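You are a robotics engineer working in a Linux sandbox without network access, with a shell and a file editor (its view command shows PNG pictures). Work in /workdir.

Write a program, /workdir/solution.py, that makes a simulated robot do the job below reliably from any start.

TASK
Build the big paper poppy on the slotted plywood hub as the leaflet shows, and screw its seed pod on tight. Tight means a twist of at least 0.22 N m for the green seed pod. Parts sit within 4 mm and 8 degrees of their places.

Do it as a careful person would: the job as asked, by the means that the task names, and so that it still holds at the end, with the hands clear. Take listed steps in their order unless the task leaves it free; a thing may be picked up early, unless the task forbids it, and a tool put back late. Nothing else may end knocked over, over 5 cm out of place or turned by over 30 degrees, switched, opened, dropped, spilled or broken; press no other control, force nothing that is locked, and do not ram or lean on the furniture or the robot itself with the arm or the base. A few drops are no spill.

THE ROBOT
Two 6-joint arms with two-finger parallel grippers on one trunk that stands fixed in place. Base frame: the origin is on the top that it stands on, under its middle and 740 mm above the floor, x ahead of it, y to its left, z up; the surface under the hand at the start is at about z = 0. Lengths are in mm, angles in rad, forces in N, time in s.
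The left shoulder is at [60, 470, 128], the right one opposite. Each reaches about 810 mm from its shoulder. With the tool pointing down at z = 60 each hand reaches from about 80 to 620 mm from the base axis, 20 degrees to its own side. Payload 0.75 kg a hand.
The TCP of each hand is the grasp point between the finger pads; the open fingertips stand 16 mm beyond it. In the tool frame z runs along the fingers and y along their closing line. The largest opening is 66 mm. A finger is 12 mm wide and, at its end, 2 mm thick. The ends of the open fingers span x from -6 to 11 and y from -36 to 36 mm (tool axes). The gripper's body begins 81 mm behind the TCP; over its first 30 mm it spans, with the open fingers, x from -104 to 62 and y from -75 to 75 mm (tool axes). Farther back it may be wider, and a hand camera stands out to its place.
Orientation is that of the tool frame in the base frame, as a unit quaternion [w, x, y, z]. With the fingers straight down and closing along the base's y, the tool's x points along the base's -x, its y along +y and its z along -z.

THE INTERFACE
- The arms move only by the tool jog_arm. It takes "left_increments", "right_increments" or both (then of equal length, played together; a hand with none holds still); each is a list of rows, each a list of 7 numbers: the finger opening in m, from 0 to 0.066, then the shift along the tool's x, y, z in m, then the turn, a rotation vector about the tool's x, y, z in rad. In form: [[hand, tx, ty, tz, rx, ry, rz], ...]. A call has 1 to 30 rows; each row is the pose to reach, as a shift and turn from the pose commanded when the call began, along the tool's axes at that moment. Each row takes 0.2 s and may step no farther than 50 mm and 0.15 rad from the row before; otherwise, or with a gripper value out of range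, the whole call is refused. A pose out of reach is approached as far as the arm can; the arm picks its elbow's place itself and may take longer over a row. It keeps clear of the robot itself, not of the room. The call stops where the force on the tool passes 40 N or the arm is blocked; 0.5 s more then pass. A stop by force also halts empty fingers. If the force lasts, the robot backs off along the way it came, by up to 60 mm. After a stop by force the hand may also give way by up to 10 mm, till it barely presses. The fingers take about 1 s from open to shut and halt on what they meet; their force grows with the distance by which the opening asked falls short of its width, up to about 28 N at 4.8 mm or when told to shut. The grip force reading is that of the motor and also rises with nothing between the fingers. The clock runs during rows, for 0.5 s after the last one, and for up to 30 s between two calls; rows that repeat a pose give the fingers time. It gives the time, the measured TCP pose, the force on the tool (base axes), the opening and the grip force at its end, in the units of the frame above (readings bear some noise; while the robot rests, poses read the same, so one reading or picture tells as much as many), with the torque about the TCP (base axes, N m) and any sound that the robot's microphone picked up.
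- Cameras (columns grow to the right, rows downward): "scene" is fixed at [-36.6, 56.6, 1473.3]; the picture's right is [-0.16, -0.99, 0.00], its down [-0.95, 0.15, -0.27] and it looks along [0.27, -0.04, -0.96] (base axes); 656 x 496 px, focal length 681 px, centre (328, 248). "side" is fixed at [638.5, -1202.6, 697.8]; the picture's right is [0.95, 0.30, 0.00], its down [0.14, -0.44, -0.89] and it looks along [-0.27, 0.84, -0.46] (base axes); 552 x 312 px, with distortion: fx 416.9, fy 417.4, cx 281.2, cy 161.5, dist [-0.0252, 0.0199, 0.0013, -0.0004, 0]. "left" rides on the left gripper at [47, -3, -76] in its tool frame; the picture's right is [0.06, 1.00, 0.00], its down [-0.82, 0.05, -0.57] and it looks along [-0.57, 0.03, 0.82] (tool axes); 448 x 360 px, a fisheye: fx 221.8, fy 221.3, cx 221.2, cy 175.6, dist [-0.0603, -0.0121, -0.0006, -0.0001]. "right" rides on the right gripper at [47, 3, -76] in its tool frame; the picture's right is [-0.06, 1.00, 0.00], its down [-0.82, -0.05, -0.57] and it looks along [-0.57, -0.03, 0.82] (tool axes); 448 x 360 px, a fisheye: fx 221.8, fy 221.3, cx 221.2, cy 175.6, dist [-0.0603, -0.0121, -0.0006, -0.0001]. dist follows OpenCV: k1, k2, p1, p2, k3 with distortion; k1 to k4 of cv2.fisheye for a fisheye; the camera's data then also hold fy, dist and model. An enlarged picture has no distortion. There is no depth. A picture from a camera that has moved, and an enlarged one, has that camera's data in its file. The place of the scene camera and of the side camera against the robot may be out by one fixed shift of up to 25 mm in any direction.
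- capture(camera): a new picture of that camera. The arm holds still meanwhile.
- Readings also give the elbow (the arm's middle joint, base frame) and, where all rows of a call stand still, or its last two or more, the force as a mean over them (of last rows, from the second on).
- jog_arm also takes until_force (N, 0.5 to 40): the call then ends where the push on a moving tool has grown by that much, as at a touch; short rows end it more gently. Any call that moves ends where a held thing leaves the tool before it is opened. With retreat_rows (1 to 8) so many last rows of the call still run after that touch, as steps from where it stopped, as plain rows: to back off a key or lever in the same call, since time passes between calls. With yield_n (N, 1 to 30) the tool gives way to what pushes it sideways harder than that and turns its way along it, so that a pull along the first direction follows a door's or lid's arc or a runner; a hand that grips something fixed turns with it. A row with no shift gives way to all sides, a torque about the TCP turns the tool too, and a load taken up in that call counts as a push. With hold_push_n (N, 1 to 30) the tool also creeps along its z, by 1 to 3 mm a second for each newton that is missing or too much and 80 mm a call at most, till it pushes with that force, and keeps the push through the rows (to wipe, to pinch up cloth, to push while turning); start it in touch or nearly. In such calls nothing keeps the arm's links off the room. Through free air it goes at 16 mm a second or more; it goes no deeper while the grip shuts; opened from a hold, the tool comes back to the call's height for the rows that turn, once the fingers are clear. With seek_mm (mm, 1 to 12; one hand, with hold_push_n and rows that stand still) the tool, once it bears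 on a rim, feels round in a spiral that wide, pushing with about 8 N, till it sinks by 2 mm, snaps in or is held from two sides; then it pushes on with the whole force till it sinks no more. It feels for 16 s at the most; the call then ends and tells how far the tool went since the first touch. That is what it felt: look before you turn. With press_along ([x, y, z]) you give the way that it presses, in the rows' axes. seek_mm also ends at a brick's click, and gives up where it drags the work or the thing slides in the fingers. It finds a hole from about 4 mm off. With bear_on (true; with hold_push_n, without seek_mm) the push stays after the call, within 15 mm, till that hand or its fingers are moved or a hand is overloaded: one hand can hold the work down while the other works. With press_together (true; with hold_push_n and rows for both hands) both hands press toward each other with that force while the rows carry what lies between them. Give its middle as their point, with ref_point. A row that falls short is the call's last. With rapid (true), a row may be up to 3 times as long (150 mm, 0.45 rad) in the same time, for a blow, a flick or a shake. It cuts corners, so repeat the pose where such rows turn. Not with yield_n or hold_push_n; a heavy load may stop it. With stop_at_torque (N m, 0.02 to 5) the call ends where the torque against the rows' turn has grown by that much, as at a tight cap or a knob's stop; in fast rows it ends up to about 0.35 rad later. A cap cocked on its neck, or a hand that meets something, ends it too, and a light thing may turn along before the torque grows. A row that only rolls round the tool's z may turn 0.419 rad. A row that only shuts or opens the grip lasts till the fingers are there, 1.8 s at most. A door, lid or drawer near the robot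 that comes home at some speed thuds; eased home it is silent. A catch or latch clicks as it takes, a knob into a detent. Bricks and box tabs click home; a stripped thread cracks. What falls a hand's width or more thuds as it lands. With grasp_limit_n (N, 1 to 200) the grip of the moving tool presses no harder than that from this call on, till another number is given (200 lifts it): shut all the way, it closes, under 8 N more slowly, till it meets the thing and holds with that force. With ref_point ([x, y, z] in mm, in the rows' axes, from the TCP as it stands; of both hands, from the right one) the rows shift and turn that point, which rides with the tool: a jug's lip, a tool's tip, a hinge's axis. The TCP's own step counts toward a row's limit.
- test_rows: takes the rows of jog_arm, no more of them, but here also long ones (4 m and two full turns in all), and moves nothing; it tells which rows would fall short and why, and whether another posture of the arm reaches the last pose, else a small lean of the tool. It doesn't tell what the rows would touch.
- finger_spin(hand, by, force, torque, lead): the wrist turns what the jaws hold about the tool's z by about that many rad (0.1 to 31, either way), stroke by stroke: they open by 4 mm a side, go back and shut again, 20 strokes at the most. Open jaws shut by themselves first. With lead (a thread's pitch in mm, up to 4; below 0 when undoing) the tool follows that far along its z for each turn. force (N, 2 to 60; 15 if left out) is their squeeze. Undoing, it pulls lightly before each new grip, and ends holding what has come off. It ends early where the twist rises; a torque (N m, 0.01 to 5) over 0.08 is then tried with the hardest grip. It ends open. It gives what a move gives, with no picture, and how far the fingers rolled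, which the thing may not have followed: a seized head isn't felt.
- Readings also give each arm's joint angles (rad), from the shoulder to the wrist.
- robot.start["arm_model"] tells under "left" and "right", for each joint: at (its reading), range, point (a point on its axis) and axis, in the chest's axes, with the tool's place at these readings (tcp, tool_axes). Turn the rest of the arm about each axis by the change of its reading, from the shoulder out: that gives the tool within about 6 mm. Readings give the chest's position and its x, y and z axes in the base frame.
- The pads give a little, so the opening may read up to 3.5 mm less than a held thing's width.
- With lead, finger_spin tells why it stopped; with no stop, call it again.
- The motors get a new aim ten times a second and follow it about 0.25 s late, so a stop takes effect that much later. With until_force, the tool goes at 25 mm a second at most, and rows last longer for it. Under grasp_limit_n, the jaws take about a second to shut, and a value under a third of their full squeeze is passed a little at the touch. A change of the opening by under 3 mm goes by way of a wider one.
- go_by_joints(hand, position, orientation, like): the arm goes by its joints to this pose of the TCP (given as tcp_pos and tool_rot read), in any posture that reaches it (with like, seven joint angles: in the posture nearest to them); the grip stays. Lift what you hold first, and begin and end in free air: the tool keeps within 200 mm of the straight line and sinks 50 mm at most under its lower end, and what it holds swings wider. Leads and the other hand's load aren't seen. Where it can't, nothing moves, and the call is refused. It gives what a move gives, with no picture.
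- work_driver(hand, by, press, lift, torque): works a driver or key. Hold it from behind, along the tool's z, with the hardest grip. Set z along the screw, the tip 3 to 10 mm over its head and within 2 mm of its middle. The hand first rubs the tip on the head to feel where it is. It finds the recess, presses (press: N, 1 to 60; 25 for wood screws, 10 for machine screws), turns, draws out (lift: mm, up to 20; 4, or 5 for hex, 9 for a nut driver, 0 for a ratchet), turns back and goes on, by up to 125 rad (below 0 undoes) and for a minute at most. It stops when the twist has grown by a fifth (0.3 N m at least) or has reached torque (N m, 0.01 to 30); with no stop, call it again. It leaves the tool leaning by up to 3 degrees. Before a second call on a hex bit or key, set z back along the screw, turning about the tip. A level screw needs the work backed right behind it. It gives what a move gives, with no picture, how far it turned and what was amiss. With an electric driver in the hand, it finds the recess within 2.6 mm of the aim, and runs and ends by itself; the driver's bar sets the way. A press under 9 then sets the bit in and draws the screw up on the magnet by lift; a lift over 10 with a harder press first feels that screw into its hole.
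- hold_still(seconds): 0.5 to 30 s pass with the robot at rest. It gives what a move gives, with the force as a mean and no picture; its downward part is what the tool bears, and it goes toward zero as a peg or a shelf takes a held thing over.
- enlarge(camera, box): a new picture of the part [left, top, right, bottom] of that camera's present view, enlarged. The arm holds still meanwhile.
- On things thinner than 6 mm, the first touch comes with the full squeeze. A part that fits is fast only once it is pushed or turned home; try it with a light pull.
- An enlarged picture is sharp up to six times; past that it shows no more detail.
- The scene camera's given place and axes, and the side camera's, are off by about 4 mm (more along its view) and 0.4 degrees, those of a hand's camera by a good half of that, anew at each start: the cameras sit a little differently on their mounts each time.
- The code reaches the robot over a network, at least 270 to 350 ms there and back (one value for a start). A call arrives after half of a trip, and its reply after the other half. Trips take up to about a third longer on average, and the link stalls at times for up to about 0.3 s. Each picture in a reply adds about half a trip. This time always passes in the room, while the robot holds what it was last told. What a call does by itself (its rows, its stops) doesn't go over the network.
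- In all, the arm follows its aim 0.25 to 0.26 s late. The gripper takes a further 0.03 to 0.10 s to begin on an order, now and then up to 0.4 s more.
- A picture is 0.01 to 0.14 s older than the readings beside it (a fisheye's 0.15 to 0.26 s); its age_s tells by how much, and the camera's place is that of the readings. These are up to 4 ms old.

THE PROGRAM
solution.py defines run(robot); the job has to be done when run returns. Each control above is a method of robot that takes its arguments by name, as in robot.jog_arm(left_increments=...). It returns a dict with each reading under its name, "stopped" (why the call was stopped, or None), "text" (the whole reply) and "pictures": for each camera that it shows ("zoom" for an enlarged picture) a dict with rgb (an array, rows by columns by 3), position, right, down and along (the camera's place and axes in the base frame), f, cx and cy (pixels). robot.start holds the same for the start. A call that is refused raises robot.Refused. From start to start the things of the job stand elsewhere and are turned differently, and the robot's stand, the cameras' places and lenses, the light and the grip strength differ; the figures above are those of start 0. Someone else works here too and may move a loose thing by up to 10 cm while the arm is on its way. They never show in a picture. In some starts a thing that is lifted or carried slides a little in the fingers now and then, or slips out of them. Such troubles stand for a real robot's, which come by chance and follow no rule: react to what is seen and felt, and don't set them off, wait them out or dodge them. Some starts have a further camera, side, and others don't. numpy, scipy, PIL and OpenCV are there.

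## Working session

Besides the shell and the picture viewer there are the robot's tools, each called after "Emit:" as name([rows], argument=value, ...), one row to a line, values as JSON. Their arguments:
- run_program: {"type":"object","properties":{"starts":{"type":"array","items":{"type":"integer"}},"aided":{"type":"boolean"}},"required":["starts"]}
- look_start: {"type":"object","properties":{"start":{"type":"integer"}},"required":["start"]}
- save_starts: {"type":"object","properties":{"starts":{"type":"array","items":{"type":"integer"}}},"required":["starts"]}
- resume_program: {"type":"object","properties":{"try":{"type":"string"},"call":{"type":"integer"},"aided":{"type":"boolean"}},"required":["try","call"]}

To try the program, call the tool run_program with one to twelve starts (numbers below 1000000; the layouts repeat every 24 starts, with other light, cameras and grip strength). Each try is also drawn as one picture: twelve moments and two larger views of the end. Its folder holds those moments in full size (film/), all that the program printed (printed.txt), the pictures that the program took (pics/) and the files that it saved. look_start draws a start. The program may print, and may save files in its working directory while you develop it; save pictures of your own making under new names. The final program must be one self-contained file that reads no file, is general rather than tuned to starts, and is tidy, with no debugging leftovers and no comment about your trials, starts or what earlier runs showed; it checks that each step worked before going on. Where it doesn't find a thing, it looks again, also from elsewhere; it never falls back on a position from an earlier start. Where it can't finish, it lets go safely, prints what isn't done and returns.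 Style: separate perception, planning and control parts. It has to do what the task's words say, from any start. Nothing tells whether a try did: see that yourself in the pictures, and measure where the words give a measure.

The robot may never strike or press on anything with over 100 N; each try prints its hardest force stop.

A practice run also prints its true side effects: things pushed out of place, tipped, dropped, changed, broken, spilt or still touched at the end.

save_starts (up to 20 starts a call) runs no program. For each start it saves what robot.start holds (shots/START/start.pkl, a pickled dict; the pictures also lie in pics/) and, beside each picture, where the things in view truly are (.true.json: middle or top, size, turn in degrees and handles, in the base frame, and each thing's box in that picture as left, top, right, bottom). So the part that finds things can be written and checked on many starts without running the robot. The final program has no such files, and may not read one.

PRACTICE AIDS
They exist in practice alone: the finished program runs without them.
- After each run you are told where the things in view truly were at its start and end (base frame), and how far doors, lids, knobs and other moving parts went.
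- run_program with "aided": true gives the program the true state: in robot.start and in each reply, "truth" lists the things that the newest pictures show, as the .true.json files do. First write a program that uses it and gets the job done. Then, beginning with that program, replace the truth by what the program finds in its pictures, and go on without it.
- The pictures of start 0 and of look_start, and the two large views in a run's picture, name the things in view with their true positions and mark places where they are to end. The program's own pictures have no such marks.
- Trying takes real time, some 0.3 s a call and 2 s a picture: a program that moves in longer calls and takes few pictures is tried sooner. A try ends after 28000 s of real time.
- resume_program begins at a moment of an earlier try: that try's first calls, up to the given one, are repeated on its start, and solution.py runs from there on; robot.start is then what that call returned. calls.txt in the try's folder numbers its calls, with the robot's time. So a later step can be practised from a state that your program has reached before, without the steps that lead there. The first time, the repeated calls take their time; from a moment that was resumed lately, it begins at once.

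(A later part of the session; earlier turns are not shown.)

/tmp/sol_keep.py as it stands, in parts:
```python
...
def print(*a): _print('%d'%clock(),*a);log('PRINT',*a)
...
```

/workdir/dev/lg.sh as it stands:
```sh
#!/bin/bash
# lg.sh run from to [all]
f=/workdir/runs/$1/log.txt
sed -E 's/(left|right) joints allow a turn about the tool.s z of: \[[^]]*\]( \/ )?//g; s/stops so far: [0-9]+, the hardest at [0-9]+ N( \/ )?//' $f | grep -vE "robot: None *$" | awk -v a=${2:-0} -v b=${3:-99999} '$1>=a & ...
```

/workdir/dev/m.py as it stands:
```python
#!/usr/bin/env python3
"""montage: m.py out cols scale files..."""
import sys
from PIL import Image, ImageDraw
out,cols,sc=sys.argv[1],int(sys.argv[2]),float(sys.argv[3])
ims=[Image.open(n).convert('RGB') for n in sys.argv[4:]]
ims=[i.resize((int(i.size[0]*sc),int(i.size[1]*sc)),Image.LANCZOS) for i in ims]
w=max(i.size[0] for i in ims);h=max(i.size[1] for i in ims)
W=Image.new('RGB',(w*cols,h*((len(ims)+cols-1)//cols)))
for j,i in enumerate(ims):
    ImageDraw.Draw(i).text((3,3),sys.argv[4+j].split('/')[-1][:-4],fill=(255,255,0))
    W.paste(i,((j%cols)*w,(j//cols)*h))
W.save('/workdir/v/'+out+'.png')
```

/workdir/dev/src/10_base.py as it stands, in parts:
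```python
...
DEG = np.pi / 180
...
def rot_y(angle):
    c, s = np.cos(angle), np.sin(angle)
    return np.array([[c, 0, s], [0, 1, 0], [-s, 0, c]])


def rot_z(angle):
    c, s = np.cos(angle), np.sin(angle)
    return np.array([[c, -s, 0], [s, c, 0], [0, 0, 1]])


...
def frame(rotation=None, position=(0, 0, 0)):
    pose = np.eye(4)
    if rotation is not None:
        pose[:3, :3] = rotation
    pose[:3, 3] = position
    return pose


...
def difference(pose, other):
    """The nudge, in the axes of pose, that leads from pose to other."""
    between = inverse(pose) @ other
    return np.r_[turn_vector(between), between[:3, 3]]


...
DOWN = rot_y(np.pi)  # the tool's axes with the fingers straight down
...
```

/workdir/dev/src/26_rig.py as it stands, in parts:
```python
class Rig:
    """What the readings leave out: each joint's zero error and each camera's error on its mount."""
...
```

Emit:
run_program(starts=[7,10,0,3], aided=true)

```text
start 7: the program ran to its end; ended at 689 s after 346 calls; force stops 0; side effects: none; picture: runs/024_start7/film.png
truly, at the start (base frame, mm): slotted plywood hub middle [385.0, 59.0, 30.0], turned -174.0 degrees; large red petal middle [297.0, 477.0, 8.0], turned -12.0 degrees; large red petal middle [588.0, 440.0, 8.0], turned -174.0 degrees; large red petal middle [95.0, 219.0, 8.0], turned 167.0 degrees; large red petal middle [466.0, 252.0, 36.0], turned 92.0 degrees; small orange petal middle [123.0, -144.0, 9.0], turned -124.0 degrees; small orange petal middle [472.0, -165.0, 22.0], turned 136.0 degrees; small orange petal middle [270.0, -391.0, 9.0], turned -15.0 degrees; small orange petal middle [432.0, -416.0, 9.0], turned 130.0 degrees; black stamen ring middle [176.0, 12.0, 6.0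], turned -5.0 degrees; green seed pod middle [516.0, -32.0, 15.0], turned -140.0 degrees; small petal board middle [354.0, -204.0, 14.0], turned -90.0 degrees; large petal board middle [379.0, 269.0, 14.0], turned -88.0 degrees; leaflet middle [686.0, 7.0, 133.0], turned -83.0 degrees
truly, at the end (base frame, mm): slotted plywood hub middle [291.0, 28.0, 30.0], turned 158.0 degrees; large red petal middle [192.0, 68.0, 30.0], turned 158.0 degrees; large red petal middle [251.0, -70.0, 30.0], turned -112.0 degrees; large red petal middle [330.0, 127.0, 30.0], turned 68.0 degrees; large red petal middle [389.0, -11.0, 30.0], turned -22.0 degrees; small orange petal middle [146.0, -74.0, 9.0], turned -111.0 degrees; small orange petal middle [261.0, 96.0, 47.0], turned 113.0 degrees; small orange petal middle [318.0, -39.0, 47.0], turned -67.0 degrees; small orange petal middle [358.0, 57.0, 47.0], turned 23.0 degrees; black stamen ring middle [171.0, -291.0, 6.0], turned -5.0 degrees; green seed pod middle [516.0, -32.0, 15.0], turned -140.0 degrees
467 Setback: the right arm stopped: stopped in row 8 (right hand): the held thing left the tool; the commanded pose is now the measured one.
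682 Setback: no arm can get on from here.
682 Setback: no arm can get on from here.
682 Setback: no arm can get on from here.
682 Setback: no arm can get on from here.
682 Setback: no arm can get on from here.
682 Setback: no arm can get on from here.
682 Setback: no arm can get on from here.
682 Setback: no arm can get on from here.
682 Not done: 1 x small petal not fitted, 1 x stamen ring not fitted, 1 x seed pod not fitted, the seed pod is not screwed tight.

start 10: the program ran to its end; ended at 1137 s after 567 calls; force stops 0; side effects: none; picture: runs/024_start10/film.png
truly, at the start (base frame, mm): slotted plywood hub middle [370.0, 5.0, 30.0], turned 92.0 degrees; large red petal middle [274.0, 444.0, 10.0], turned -16.0 degrees; large red petal middle [544.0, 539.0, 8.0], turned 36.0 degrees; large red petal middle [281.0, 197.0, 23.0], turned 102.0 degrees; large red petal middle [451.0, 287.0, 17.0], turned -144.0 degrees; small orange petal middle [171.0, -120.0, 9.0], turned -36.0 degrees; small orange petal middle [465.0, -164.0, 17.0], turned -177.0 degrees; small orange petal middle [218.0, -341.0, 9.0], turned 102.0 degrees; small orange petal middle [390.0, -406.0, 9.0], turned -103.0 degrees; black stamen ring middle [76.0, 182.0, 6.0], turned 25.0 degrees; green seed pod middle [496.0, 60.0, 15.0], turned 73.0 degrees; small petal board middle [354.0, -204.0, 14.0], turned -90.0 degrees; large petal board middle [359.0, 306.0, 14.0], turned -87.0 degrees; leaflet middle [671.0, 129.0, 133.0], turned -96.0 degrees
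truly, at the end (base frame, mm): slotted plywood hub middle [234.0, 54.0, 30.0], turned 92.0 degrees; large red petal middle [128.0, 50.0, 30.0], turned -178.0 degrees; large red petal middle [230.0, 160.0, 30.0], turned 92.0 degrees; large red petal middle [340.0, 59.0, 30.0], turned 2.0 degrees; large red petal middle [239.0, -52.0, 30.0], turned -88.0 degrees; small orange petal middle [283.0, 107.0, 49.0], turned 47.0 degrees; small orange petal middle [182.0, 103.0, 49.0], turned 137.0 degrees; small orange petal middle [186.0, 2.0, 49.0], turned -133.0 degrees; small orange petal middle [287.0, 6.0, 49.0], turned -43.0 degrees; black stamen ring middle [235.0, 54.0, 44.0], turned -119.0 degrees; green seed pod middle [234.0, 54.0, 65.0], turned -108.0 degrees
338 Setback: the large petal can't be fitted as it sits in the fingers.
661 Setback: a small petal isn't where it was.
1136 The poppy is built and its seed pod is tight.

start 0: the program ran to its end; ended at 1077 s after 521 calls; force stops 3, the hardest at 56 N; side effects: none; picture: runs/024_start0/film.png
truly, at the start (base frame, mm): slotted plywood hub middle [425.0, -102.0, 30.0], turned 90.0 degrees; large red petal middle [220.0, 317.0, 36.0], turned 104.0 degrees; large red petal middle [519.0, 356.0, 8.0], turned 90.0 degrees; large red petal middle [255.0, 175.0, 36.0], turned 104.0 degrees; large red petal middle [439.0, 183.0, 22.0], turned -162.0 degrees; small orange petal middle [271.0, -9.0, 9.0], turned -7.0 degrees; small orange petal middle [478.0, -261.0, 9.0], turned -78.0 degrees; small orange petal middle [50.0, -302.0, 9.0], turned -123.0 degrees; small orange petal middle [515.0, -406.0, 9.0], turned -104.0 degrees; black stamen ring middle [440.0, 27.0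, 6.0], turned 145.0 degrees; green seed pod middle [180.0, -105.0, 15.0], turned -108.0 degrees; large petal board middle [334.0, 214.0, 14.0], turned -76.0 degrees; small petal board middle [354.0, -304.0, 14.0], turned -90.0 degrees; leaflet middle [682.0, 4.0, 133.0], turned -92.0 degrees
truly, at the end (base frame, mm): slotted plywood hub middle [224.0, -55.0, 30.0], turned 137.0 degrees; large red petal middle [301.0, -128.0, 30.0], turned -43.0 degrees; large red petal middle [147.0, 18.0, 30.0], turned 137.0 degrees; large red petal middle [296.0, 22.0, 30.0], turned 47.0 degrees; large red petal middle [151.0, -132.0, 30.0], turned -133.0 degrees; small orange petal middle [151.0, -57.0, 47.0], turned -178.0 degrees; small orange petal middle [297.0, -53.0, 47.0], turned 2.0 degrees; small orange petal middle [50.0, -302.0, 9.0], turned -123.0 degrees; small orange petal middle [227.0, -128.0, 47.0], turned -89.0 degrees; black stamen ring middle [440.0, 27.0, 6.0], turned 145.0 degrees; green seed pod middle [176.0, -267.0, 15.0], turned -108.0 degrees
631 Setback: the fingers have landed on something.
656 Setback: the small petal has moved.
766 Setback: the fingers have landed on something.
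858 Setback: the fingers have landed on something.
879 Setback: a small petal isn't where it was.
916 Setback: the fingers have landed on something.
953 Setback: the fingers have landed on something.
973 Setback: a small petal isn't where it was.
1009 Setback: the fingers have landed on something.
1046 Setback: the fingers have landed on something.
1066 Setback: a small petal isn't where it was.
1077 Not done: 1 x small petal not fitted, 1 x stamen ring not fitted, 1 x seed pod not fitted, the seed pod is not screwed tight.

start 3: the program ran to its end; ended at 1378 s after 723 calls; force stops 0; side effects: none; picture: runs/024_start3/film.png
truly, at the start (base frame, mm): slotted plywood hub middle [475.0, -131.0, 30.0], turned -84.0 degrees; large red petal middle [187.0, 322.0, 8.0], turned 117.0 degrees; large red petal middle [502.0, 375.0, 8.0], turned 128.0 degrees; large red petal middle [318.0, 93.0, 36.0], turned 93.0 degrees; large red petal middle [490.0, 101.0, 36.0], turned 93.0 degrees; small orange petal middle [109.0, -281.0, 9.0], turned 116.0 degrees; small orange petal middle [492.0, -309.0, 12.0], turned -69.0 degrees; small orange petal middle [212.0, -565.0, 9.0], turned 108.0 degrees; small orange petal middle [565.0, -495.0, 9.0], turned 116.0 degrees; black stamen ring middle [153.0, 101.0, 6.0], turned 172.0 degrees; green seed pod middle [342.0, -181.0, 15.0], turned 166.0 degrees; small petal board middle [381.0, -383.0, 14.0], turned -104.0 degrees; large petal board middle [403.0, 116.0, 14.0], turned -87.0 degrees; leaflet middle [696.0, -151.0, 133.0], turned -89.0 degrees; notebook middle [690.0, -720.0, 7.0], turned -82.0 degrees
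truly, at the end (base frame, mm): slotted plywood hub middle [214.0, -61.0, 30.0], turned -85.0 degrees; large red petal middle [319.0, -51.0, 30.0], turned 5.0 degrees; large red petal middle [223.0, -166.0, 30.0], turned -85.0 degrees; large red petal middle [108.0, -70.0, 30.0], turned -175.0 degrees; large red petal middle [204.0, 45.0, 30.0], turned 95.0 degrees; small orange petal middle [260.0, -4.0, 47.0], turned 50.0 degrees; small orange petal middle [157.0, -14.0, 47.0], turned 140.0 degrees; small orange petal middle [210.0, -574.0, 9.0], turned 97.0 degrees; small orange petal middle [167.0, -117.0, 47.0], turned -130.0 degrees; black stamen ring middle [73.0, 130.0, 6.0], turned 172.0 degrees; green seed pod middle [342.0, -181.0, 15.0], turned 166.0 degrees
349 Setback: the large petal can't be fitted as it sits in the fingers.
554 Setback: the large petal can't be fitted as it sits in the fingers.
803 Setback: the fingers have landed on something.
840 Setback: the small petal can't be fitted as it sits in the fingers.
895 Setback: the small petal can't be fitted as it sits in the fingers.
1018 Setback: the fingers have landed on something.
1051 Setback: the fingers have landed on something.
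1087 Setback: the small petal can't be fitted as it sits in the fingers.
1147 Setback: the small petal can't be fitted as it sits in the fingers.
1205 Setback: the small petal can't be fitted as it sits in the fingers.
1260 Setback: the small petal can't be fitted as it sits in the fingers.
1312 Setback: the fingers have landed on something.
1347 Setback: the small petal can't be fitted as it sits in the fingers.
1378 Not done: 1 x small petal not fitted, 1 x stamen ring not fitted, 1 x seed pod not fitted, the seed pod is not screwed tight.
```

```bash
cd /workdir; dev/lg.sh 024_start10 930 1200 | grep -vE "close_in|bear_down|gap" | cut -c1-150 | tail -42
```

```text
 930   grip True (-0.1 0.4 -0.4 deg, -0.67 0.44 -0.92 mm) T[236.0 46.0 85.0 | yaw -101.0 tilt 0.0] [236.8 43.6 85.5 | yaw -177.6 tilt 0.5]
 930   offset [-1.2  0.7 34.7] kin [-1.2  0.9 36.4]
 934   offset [ 0.  -0.5 14.4] kin [ 0.3 -0.5 14.4]
 937   sink [0.2 0.  7.4] [ 0.7 -1.8 12.4]
 937   let go [0.2 0.  7.4] [ 0.7 -1.8 12.4]
 940   confirm pod (0.1 -0.4 0.0 deg, -0.89 -0.23 6.58 mm) T[235.0 47.0 58.0 | yaw -100.0 tilt 0.0]
 940 STEP call 475 fitted ['0', '1', '2', '3', '4', '5', '6', '7', 'pod', 'ring']
 951 SURVEY 18 missing [] hub [236.8 44.6 -0.3 | yaw 2.9 tilt 0.0]
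 966   pod height 8.26 [236.3 43.8 -0.8 | yaw 3.0 tilt 0.0] T[235.0 47.0 58.0 | yaw -100.0 tilt 0.0]
 972   sink [236.6  43.1  82. ] [-0.5 -0.5  1.7]
 979   roll 2.75 (0.4, 1.25) {'stop_at_torque': 0.16} stopped False j6 -0.02 Mz 0.02 [ 0.4 -0.4 14.3] z 81.25
 982   roll 2.75 (0.4, 1.25) {'stop_at_torque': 0.16} stopped False j6 2.73 Mz 0.12 [ 0.7 -1.3  7.7] z 80.51
 989   pod height 6.52 [237.2 44.7 -0.7 | yaw 2.9 tilt 0.0] T[236.0 47.0 57.0 | yaw -54.0 tilt 0.0]
 997   roll 2.75 (0.4, 1.25) {'stop_at_torque': 0.16} stopped False j6 -0.02 Mz 0.08 [-1.9 -0.6  8.7] z 79.34
 999   roll 2.75 (0.4, 1.25) {'stop_at_torque': 0.16} stopped False j6 2.73 Mz 0.09 [ 1.  -1.1 13.1] z 78.51
1007   pod height 5.37 [236.3 46.8 -0.8 | yaw 2.6 tilt 0.0] T[235.0 50.0 55.0 | yaw -9.0 tilt 0.0]
1015   roll 2.75 (0.4, 1.25) {'stop_at_torque': 0.16} stopped False j6 -0.01 Mz 0.04 [ 0.5 -0.4 15.7] z 78.29
1017   roll 2.75 (0.4, 1.25) {'stop_at_torque': 0.16} stopped False j6 2.73 Mz 0.09 [ 1.3 -3.1 12.5] z 77.14
1024   pod height 4.26 [236.4 48.1 -0.8 | yaw 2.7 tilt 0.0] T[235.0 51.0 54.0 | yaw 36.0 tilt 0.0]
1039   roll 2.75 (0.4, 1.25) {'stop_at_torque': 0.16} stopped False j6 -0.01 Mz 0.13 [ 0.3 -2.  18.2] z 77.61
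1041   roll 2.75 (0.4, 1.25) {'stop_at_torque': 0.16} stopped False j6 2.74 Mz 0.06 [ 0.3 -1.2 15.9] z 76.96
1048   pod height 2.99 [236.1 49.1 -0.7 | yaw 2.6 tilt 0.0] T[235.0 51.0 53.0 | yaw 82.0 tilt 0.0]
1057   roll 2.75 (0.4, 1.25) {'stop_at_torque': 0.16} stopped False j6 -0.01 Mz 0.09 [ 1.  -4.5 14.2] z 75.72
1059   roll 2.75 (0.4, 1.25) {'stop_at_torque': 0.16} stopped False j6 2.74 Mz 0.11 [-1.2  0.4 17.2] z 74.96
1066   pod height 2.15 [235.5 49.2 -1.1 | yaw 2.6 tilt 0.0] T[234.0 52.0 52.0 | yaw 127.0 tilt 0.0]
1079   roll 2.75 (0.1, 1.25) {'stop_at_torque': 0.16} stopped False j6 -0.01 Mz 0.07 [-0.2 -1.3 18.4] z 74.01
1085   roll 2.75 (0.1, 1.25) {'stop_at_torque': 0.16} stopped False j6 2.74 Mz 0.10 [ 0.4 -2.3 15.4] z 72.80
1093   pod height 1.09 [235.8 50.1 -0.9 | yaw 2.6 tilt 0.0] T[235.0 53.0 51.0 | yaw 173.0 tilt 0.0]
1105   roll 2.75 (0.1, 1.25) {'stop_at_torque': 0.16} stopped False j6 -0.01 Mz 0.06 [ 0.7 -1.  14.7] z 73.99
1105    robot: stopped in row 23 (left hand): the torque grew by the amount asked; the commanded pose is now the measured one 
1111   roll 2.75 (0.1, 1.25) {'stop_at_torque': 0.16} stopped True j6 2.12 Mz -0.11 [-0.1  0.7 -0.7] z 73.01
1114    robot: stopped in row 5 (left hand): the torque grew by the amount asked; the commanded pose is now the measured one 
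1116   roll 0.60 (0.04,) {'stop_at_torque': 0.29} stopped True j6 2.24 Mz -0.11 [-0.5  0.2  1.4] z 67.55
1124   pod height 0.04 [235.4 51.6 -0.7 | yaw 3.4 tilt 0.0] T[234.0 54.0 50.0 | yaw -108.0 tilt 0.0]
1136 PRINT The poppy is built and its seed pod is tight.
```

```bash
cd /workdir; dev/lg.sh 024_start10 1111 1116 | cut -c1-150;  dev/lg.sh 024_start3 320 352 all | grep -vE "STEP|SURVEY|gap" | cut -c1-170;  echo; dev/lg.sh 024_start3 780 900 | grep -vE "STEP|SURVEY|gap|bear" | cut -c1-170
```

```text
1111   roll 2.75 (0.1, 1.25) {'stop_at_torque': 0.16} stopped True j6 2.12 Mz -0.11 [-0.1  0.7 -0.7] z 73.01
1114   bear_down [235.3  51.7  73. ] [-1.   0.3 19.9]
1114    robot: stopped in row 5 (left hand): the torque grew by the amount asked; the commanded pose is now the measured one 
1116   roll 0.60 (0.04,) {'stop_at_torque': 0.29} stopped True j6 2.24 Mz -0.11 [-0.5  0.2  1.4] z 67.55
 326     f032_sight_loose sh0.94/103 [496.9 42.6 12.5 | yaw 92.3 tilt 5.6] d (0.4 5.6 -1.1 deg, -3.07 1.68 6.91 mm)
 326   inspected [496.9 42.6 12.5 | yaw 92.3 tilt 5.6] T[492.9 47.3 12.2 | yaw 93.0 tilt 5.0]
 326 PLAN left large [496.9 42.6 12.5 | yaw 92.3 tilt 5.6]->2 [211.5 -13.8 4.1 | yaw 95.3 tilt 0.0] cost 1.7 lean 12
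 329     f033_pick_up sh0.79/80 [497.1 43.3 12.4 | yaw 92.3 tilt 5.2] d (-1.0 -0.4 0.0 deg, 0.65 -0.25 -0.07 mm)
 337   close_in [-0.8, -2.6, -1.6] [0.6, -0.2, 1.6] [-0.1, 0.9, 0.1]
 339   sink [496.8  53.2  49. ] [ 0.9 -1.   1.9]
 344     f034_sight_held sh0.42/21 [210.3 0.6 56.3 | yaw 94.0 tilt 1.8] d (0.4 -1.3 -0.5 deg, -1.71 0.13 -0.84 mm)
 344   grip False (-0.1 0.0 -0.0 deg, -0.73 -0.02 0.27 mm) T[206.6 2.2 55.4 | yaw 95.0 tilt 1.0] [209.9 -1.3 57.1 | yaw 95.3 tilt 1.4]
 346     f035_sight_held sh0.42/27 [211.5 11.4 54.9 | yaw 94.2 tilt 13.2] d (0.5 -0.2 -0.3 deg, 0.24 -0.17 -0.60 mm)
 346   grip False (-0.1 0.0 -0.0 deg, -0.73 -0.02 0.27 mm) T[208.5 10.3 56.4 | yaw 96.0 tilt 1.0] [210.7 7.9 55.4 | yaw 95.4 tilt 0.5]
 348     f036_sight_held sh0.45/30 [211.2 11.0 64.6 | yaw 93.7 tilt 12.6] d (0.4 -0.3 -0.2 deg, 0.40 -0.81 -0.64 mm)
 348   grip False (-0.1 0.0 -0.0 deg, -0.73 -0.02 0.27 mm) T[207.5 10.3 67.4 | yaw 96.0 tilt 1.0] [210.6 8.2 66.4 | yaw 95.5 tilt 0.3]
 349     f037_sight_held sh0.49/32 [210.9 10.5 70.5 | yaw 93.3 tilt 12.8] d (1.2 -0.8 0.3 deg, 0.47 -0.43 -1.50 mm)
 349   grip False (-0.1 0.0 -0.0 deg, -0.73 -0.02 0.27 mm) T[207.5 8.3 77.4 | yaw 96.0 tilt 1.0] [210.2 6.7 76.8 | yaw 95.5 tilt 0.1]
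 349 PRINT Setback: the large petal can't be fitted as it sits in the fingers.
 351   onward (None, array([497.,  43.])) grip (-0.1 0.0 -0.0 deg, -0.73 -0.02 0.27 mm)

 780 PLAN right small [228.9 -635.4 3.9 | yaw 108.0 tilt 41.0]->7 [236.1 -79.0 4.8 | yaw -40.3 tilt 0.0] cost 1.1 lean 12
 786   inspected [228.0 -625.9 3.9 | yaw 109.2 tilt 40.9] T[230.9 -623.3 3.3 | yaw 108.0 tilt 41.0]
 786 PLAN right small [228.0 -625.9 3.9 | yaw 109.2 tilt 40.9]->7 [236.1 -79.0 4.8 | yaw -40.3 tilt 0.0] cost 0.9 lean 12
 792    robot: None right hand out of reach, approached as far as the arm can: row 5 (row 5: the arm would meet the robot's body; short by 3.0 mm and 0.0 rad)
 794    robot: None right hand out of reach, approached as far as the arm can: row 6 (row 6: the arm would meet the robot's body; short by 3.0 mm and 0.0 rad)
 796    robot: None right hand out of reach, approached as far as the arm can: row 6 (row 6: the arm would meet the robot's body; short by 3.0 mm and 0.0 rad)
 798    robot: None right hand out of reach, approached as far as the arm can: row 6 (row 6: the arm would meet the robot's body; short by 4.0 mm and 0.0 rad)
 800    robot: None right hand out of reach, approached as far as the arm can: row 6 (row 6: the arm would meet the robot's body; short by 3.0 mm and 0.0 rad)
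 802   close_in [-0.0, 1.1, 3.4] [-0.4, -0.9, 4.6] [-0.1, -0.2, 4.3] [-0.4, 0.3, 4.5] [-0.6, -0.2, 4.2]
 802    robot: None right hand out of reach, approached as far as the arm can: row 1 (row 1: the arm would meet the robot's body; short by 5.0 mm and 0.0 rad)
 803   sink [ 220.1 -601.4   53.9] [ 1.1 -1.2  1.9]
 803 PRINT Setback: the fingers have landed on something.
 814 PLAN right small [597.5 -558.5 3.9 | yaw 117.0 tilt 41.0]->5 [196.7 -82.3 4.8 | yaw -130.3 tilt 0.0] cost 1.1 lean 4
 822   inspected [589.5 -555.1 -4.1 | yaw 129.2 tilt 34.4] T[591.9 -550.1 3.3 | yaw 116.0 tilt 41.0]
 822 PLAN right small [589.5 -555.1 -4.1 | yaw 129.2 tilt 34.4]->5 [196.7 -82.3 4.8 | yaw -130.3 tilt 0.0] cost 1.1 lean 4
 830   close_in [-0.4, -0.6, -1.1]
 831   sink [ 584.7 -532.4   20.2] [-2.3 -1.1  1.6]
 840   grip True (-9.9 4.1 5.8 deg, -0.21 -3.52 6.80 mm) T[190.3 -92.6 65.3 | yaw -131.0 tilt 12.0] [181.4 -92.7 57.2 | yaw -124.2 tilt 10.4]
 840   offset [17.5 -2.6 51.6] kin [18.1 -4.3 52.6]
 840   onward (None, array([ 100., -226.])) grip (-9.9 4.1 5.8 deg, -0.21 -3.52 6.80 mm)
 840 PRINT Setback: the small petal can't be fitted as it sits in the fingers.
 844   onward (None, array([ 588., -557.])) grip (-9.9 4.1 5.8 deg, -0.21 -3.52 6.80 mm)
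 849   grip False (0.0 0.0 0.0 deg, -0.00 0.00 -0.00 mm) T[605.3 -548.9 36.4 | yaw 124.0 tilt 42.0] [589.1 -561.2 29.8 | yaw 129.8 tilt 39.8]
 853   close_in [-1.5, 0.7, -1.4]
 854   sink [ 587.7 -535.5   21.5] [-0.6  0.1  6.2]
 854   let go  [-0.6  0.1  6.2]
 868 PLAN right small [228.6 -625.6 3.1 | yaw 108.1 tilt 41.4]->7 [235.8 -78.4 4.6 | yaw -40.2 tilt 0.0] cost 1.5 lean 20
 876   inspected [228.1 -626.2 3.7 | yaw 108.3 tilt 41.0] T[230.9 -623.3 3.3 | yaw 108.0 tilt 41.0]
 876 PLAN right small [228.1 -626.2 3.7 | yaw 108.3 tilt 41.0]->7 [235.8 -78.4 4.6 | yaw -40.2 tilt 0.0] cost 1.5 lean 20
 885   close_in [1.6, -0.8, 0.5] [-0.2, -0.4, -0.3]
 886   sink [ 221.1 -601.9   36.1] [ 0.5 -0.3  1. ]
 895   grip True (-1.3 21.1 -1.6 deg, -7.32 -1.29 -0.81 mm) T[242.0 -85.1 39.7 | yaw -42.0 tilt 20.0] [242.5 -89.5 40.4 | yaw -41.7 tilt 20.0]
 895   offset [12.3 -2.2 35.3] kin [12.6 -3.5 35.9]
 895   onward (None, array([ 100., -226.])) grip (-1.3 21.1 -1.6 deg, -7.32 -1.29 -0.81 mm)
 895 PRINT Setback: the small petal can't be fitted as it sits in the fingers.
 899   onward (None, array([ 228., -626.])) grip (-1.3 21.1 -1.6 deg, -7.32 -1.29 -0.81 mm)
```

```bash
cd /workdir; R=runs/024_start3; dev/lg.sh 024_start3 818 826 all | grep " f[0-9]" | cut -c1-130; dev/lg.sh 024_start0 610 660 | grep -vE "STEP|SURVEY|gap|bear" | cut -c1-190; grep -h "sight_held sh0.[0-5]" runs/024_*/log.txt | wc -l; grep -h "sight_held" runs/024_*/log.txt | wc -l; F=$(dev/lg.sh 024_start3 818 826 all | grep -o "f[0-9]*_[a-z_]*" | head -2); python3 dev/m.py a 3 0.5 $R/f034* $R/f035* $R/f037* $(for f in $F; do echo $R/$f.jpg; done) $(dev/lg.sh 024_start0 610 625 all | grep -o "f[0-9]*_pick_up" | sed 's#^#runs/024_start0/#; s#$#.jpg#')
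```

```text
 822     f104_sight_loose sh0.79/85 [589.5 -555.1 -4.1 | yaw 129.2 tilt 34.4] d (2.0 0.2 1.9 deg, -1.58 1.24 2.54 mm)
 825     f105_pick_up sh0.52/62 [587.6 -557.4 -7.2 | yaw 129.5 tilt 39.8] d (3.5 4.2 -1.4 deg, 1.10 1.80 -3.78 mm)
 616   inspected [81.1 -250.6 2.4 | yaw -123.9 tilt 41.4] T[83.4 -250.6 3.3 | yaw -123.0 tilt 41.0]
 616 PLAN right small [81.1 -250.6 2.4 | yaw -123.9 tilt 41.4]->1 [217.5 -25.9 4.7 | yaw 90.5 tilt 0.0] cost 0.9 lean 12
 621    robot: None right hand out of reach, approached as far as the arm can: row 4 (row 4: the arm would meet the robot's body; short by 4.0 mm and 0.0 rad)
 623    robot: None right hand out of reach, approached as far as the arm can: row 5 (row 5: the arm would meet the robot's body; short by 5.0 mm and 0.0 rad)
 625    robot: None right hand out of reach, approached as far as the arm can: row 5 (row 5: the arm would meet the robot's body; short by 4.0 mm and 0.0 rad)
 626    robot: None right hand out of reach, approached as far as the arm can: row 5 (row 5: the arm would meet the robot's body; short by 4.0 mm and 0.0 rad)
 628    robot: None right hand out of reach, approached as far as the arm can: row 5 (row 5: the arm would meet the robot's body; short by 5.0 mm and 0.0 rad)
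 630   close_in [0.2, -0.3, 8.3] [-0.1, 0.4, 8.7] [-0.8, 0.6, 8.6] [0.1, -0.8, 8.0] [-0.4, 0.8, 8.9]
 630    robot: None right hand out of reach, approached as far as the arm can: row 1 (row 1: the arm would meet the robot's body; short by 4.0 mm and 0.0 rad)
 631   sink [  66.4 -271.1   57.3] [-0.9 -0.1  2.3]
 631 PRINT Setback: the fingers have landed on something.
 645 PLAN right small [463.3 -202.1 3.9 | yaw -78.0 tilt 41.0]->7 [245.7 -53.6 4.7 | yaw 0.5 tilt 0.0] cost 0.9 lean 20
 653   inspected [461.1 -193.1 29.9 | yaw -87.1 tilt 49.6] T[465.3 -201.1 3.3 | yaw -78.0 tilt 41.0]
 653 PLAN right small [461.1 -193.1 29.9 | yaw -87.1 tilt 49.6]->7 [245.7 -53.6 4.7 | yaw 0.5 tilt 0.0] cost 0.9 lean 20
 656 PRINT Setback: the small petal has moved.
14
131
```

View /workdir/v/a.png

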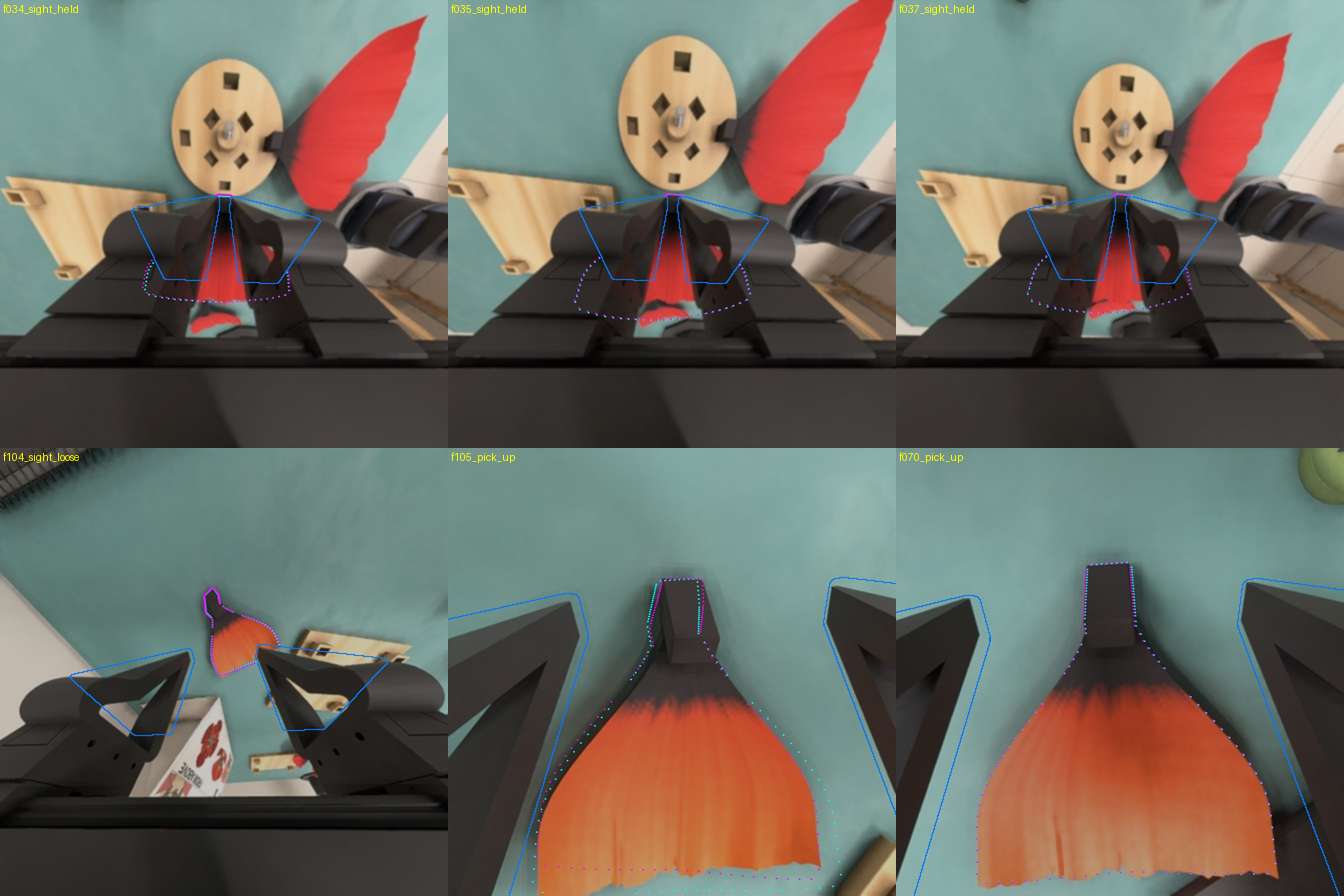

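```bash
cd /workdir; df -h . | tail -1; dev/lg.sh 024_start0 | grep -B7 -A2 "passed its limit" | grep -v "out of reach" | cut -c1-170 | head -14; cp solution.py /tmp/sol_keep.py; cat dev/src/10_base.py dev/src/20_vision.py dev/src/24_search.py dev/src/26_rig.py > solution.py; cat >> solution.py <<'E'
import pickle,re
def run(robot):
    rig=Rig(robot.start);out=[];rs=np.random.RandomState(0)
    for side,sg in(('right',-1),('left',1)):
        kin=rig.arms[side]
        for bearing in ((-1.2,0,1.5) if side=='right' else (-1.0,)):
            o=np.array([np.cos(bearing),np.sin(bearing),0])
            home=frame(rot_z(bearing)@DOWN,kin.shoulder*(1,1,0)+300*o+(0,0,200))
            x,y,z,w=Rotation.from_matrix(home[:3,:3]).as_quat().tolist()
            try: robot.go_by_joints(hand=side,position=home[:3,3].tolist(),orientation=[w,x,y,z])
            except robot.Refused as e: print('ref',e);continue
            for k in range(70):
                roll=rs.uniform(-2.8,2.8) if k%2 else rs.uniform(-1,1)+(np.pi*0);lean=rs.uniform(-15,45)*DEG;zz=rs.uniform(20,80)
                if k%4==0: roll=rs.choice([-1,1])*rs.uniform(2,2.8)
                R=rot_z(bearing-roll)@rot_y(-lean)@DOWN
                poses=[frame(R,kin.shoulder*(1,1,0)+r*o+(0,0,zz)) for r in np.linspace(350,60,30)]
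                rows=[[.03,*(d[3:]/1000),*d[:3]] for d in (difference(home,p) for p in poses)]
                try: r=robot.test_rows(**{side+'_increments':np.array(rows).tolist()})
                except robot.Refused as e: print('ref',e);continue
                out.append((side,bearing,roll,lean,zz,poses,r['text']))
            if side=='right' and bearing==1.5:
                h2=frame(DOWN,(330,-470,220));x,y,z,w=Rotation.from_matrix(h2[:3,:3]).as_quat().tolist()
                robot.go_by_joints(hand=side,position=h2[:3,3].tolist(),orientation=[w,x,y,z])
    pickle.dump(out,open('map.pkl','wb'));print(len(out),out[0][-1][-500:])
E
```

```text
/dev/vda        252G  2.3G   79G   3% /
 857   close_in [1.9, -2.3, 25.4] [1.9, -2.3, 25.4] [2.0, -2.4, 25.4] [2.0, -2.4, 25.4] [2.0, -2.5, 25.3]
 858   sink [  67.5 -274.7   72.4] [-0.6  1.5 -0.4]
 858 PRINT Setback: the fingers have landed on something.
 860 STEP call 424 fitted ['0', '2', '3', '4', '5', '6', '7']
 869    robot: stopped (right hand): the force on the tool passed its limit at 44 N (the readings are from after the stop); the commanded pose is 
 871 SURVEY 16 missing [] hub [219.6 -53.9 -0.3 | yaw 46.1 tilt 0.0]
 871 PLAN right small [80.4 -250.2 1.6 | yaw -123.8 tilt 41.2]->1 [219.1 -25.9 3.7 | yaw 91.1 tilt 0.0] cost 2.7 lean 20
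--
 952   close_in [-0.6, 1.4, 25.9] [-0.8, 1.4, 25.8] [-0.8, 1.3, 25.6] [-0.8, 1.2, 25.5] [-0.7, 1.1, 25.4]
 953   sink [  64.8 -271.4   72.7] [-1.6  1.   0.3]
 953 PRINT Setback: the fingers have landed on something.
 956 STEP call 467 fitted ['0', '2', '3', '4', '5', '6', '7']
 964    robot: stopped (right hand): the force on the tool passed its limit at 56 N (the readings are from after the stop); the commanded pose is 
 967 SURVEY 19 missing [] hub [219.6 -53.9 -0.3 | yaw 46.1 tilt 0.0]
```

Emit:
run_program(starts=[0], aided=true)

```text
start 0: the program ran to its end; ended at 111 s after 285 calls; force stops 0; side effects: none; picture: runs/025_start0/film.png
truly, at the start (base frame, mm): slotted plywood hub middle [425.0, -102.0, 30.0], turned 90.0 degrees; large red petal middle [220.0, 317.0, 36.0], turned 104.0 degrees; large red petal middle [519.0, 356.0, 8.0], turned 90.0 degrees; large red petal middle [255.0, 175.0, 36.0], turned 104.0 degrees; large red petal middle [439.0, 183.0, 22.0], turned -162.0 degrees; small orange petal middle [271.0, -9.0, 9.0], turned -7.0 degrees; small orange petal middle [478.0, -261.0, 9.0], turned -78.0 degrees; small orange petal middle [50.0, -302.0, 9.0], turned -123.0 degrees; small orange petal middle [515.0, -406.0, 9.0], turned -104.0 degrees; black stamen ring middle [440.0, 27.0, 6.0], turned 145.0 degrees; green seed pod middle [180.0, -105.0, 15.0], turned -108.0 degrees; large petal board middle [334.0, 214.0, 14.0], turned -76.0 degrees; small petal board middle [354.0, -304.0, 14.0], turned -90.0 degrees; leaflet middle [682.0, 4.0, 133.0], turned -92.0 degrees
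truly, at the end (base frame, mm): slotted plywood hub middle [425.0, -102.0, 30.0], turned 90.0 degrees; large red petal middle [220.0, 317.0, 36.0], turned 104.0 degrees; large red petal middle [519.0, 356.0, 8.0], turned 90.0 degrees; large red petal middle [255.0, 175.0, 36.0], turned 104.0 degrees; large red petal middle [439.0, 183.0, 22.0], turned -162.0 degrees; small orange petal middle [271.0, -9.0, 9.0], turned -7.0 degrees; small orange petal middle [478.0, -261.0, 9.0], turned -78.0 degrees; small orange petal middle [50.0, -302.0, 9.0], turned -123.0 degrees; small orange petal middle [515.0, -406.0, 9.0], turned -104.0 degrees; black stamen ring middle [440.0, 27.0, 6.0], turned 145.0 degrees; green seed pod middle [180.0, -105.0, 15.0], turned -108.0 degrees; large petal board middle [334.0, 214.0, 14.0], turned -76.0 degrees; small petal board middle [354.0, -304.0, 14.0], turned -90.0 degrees; notebook middle [690.0, -620.0, 7.0], turned -82.0 degrees
280 right hand would fall short: row 23, 24, 25, 26, 27, 28, 29, 30 (row 23: the arm would meet the robot's body; short by 4.0 mm and 0.0 rad; no clear posture reaches the last pose from here)
```

```bash
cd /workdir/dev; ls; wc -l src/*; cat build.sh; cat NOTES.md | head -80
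```

```text
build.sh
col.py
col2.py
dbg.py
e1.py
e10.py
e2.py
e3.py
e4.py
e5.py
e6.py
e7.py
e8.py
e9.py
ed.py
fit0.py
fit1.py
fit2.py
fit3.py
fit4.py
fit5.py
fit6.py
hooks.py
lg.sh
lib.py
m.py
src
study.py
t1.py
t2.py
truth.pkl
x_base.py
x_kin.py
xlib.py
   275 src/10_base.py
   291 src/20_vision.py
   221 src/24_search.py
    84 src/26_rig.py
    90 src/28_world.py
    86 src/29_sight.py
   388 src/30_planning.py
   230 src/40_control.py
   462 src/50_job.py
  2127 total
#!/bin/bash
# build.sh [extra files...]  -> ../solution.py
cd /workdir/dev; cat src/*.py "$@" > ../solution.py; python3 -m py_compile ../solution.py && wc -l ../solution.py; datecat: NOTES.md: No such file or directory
```

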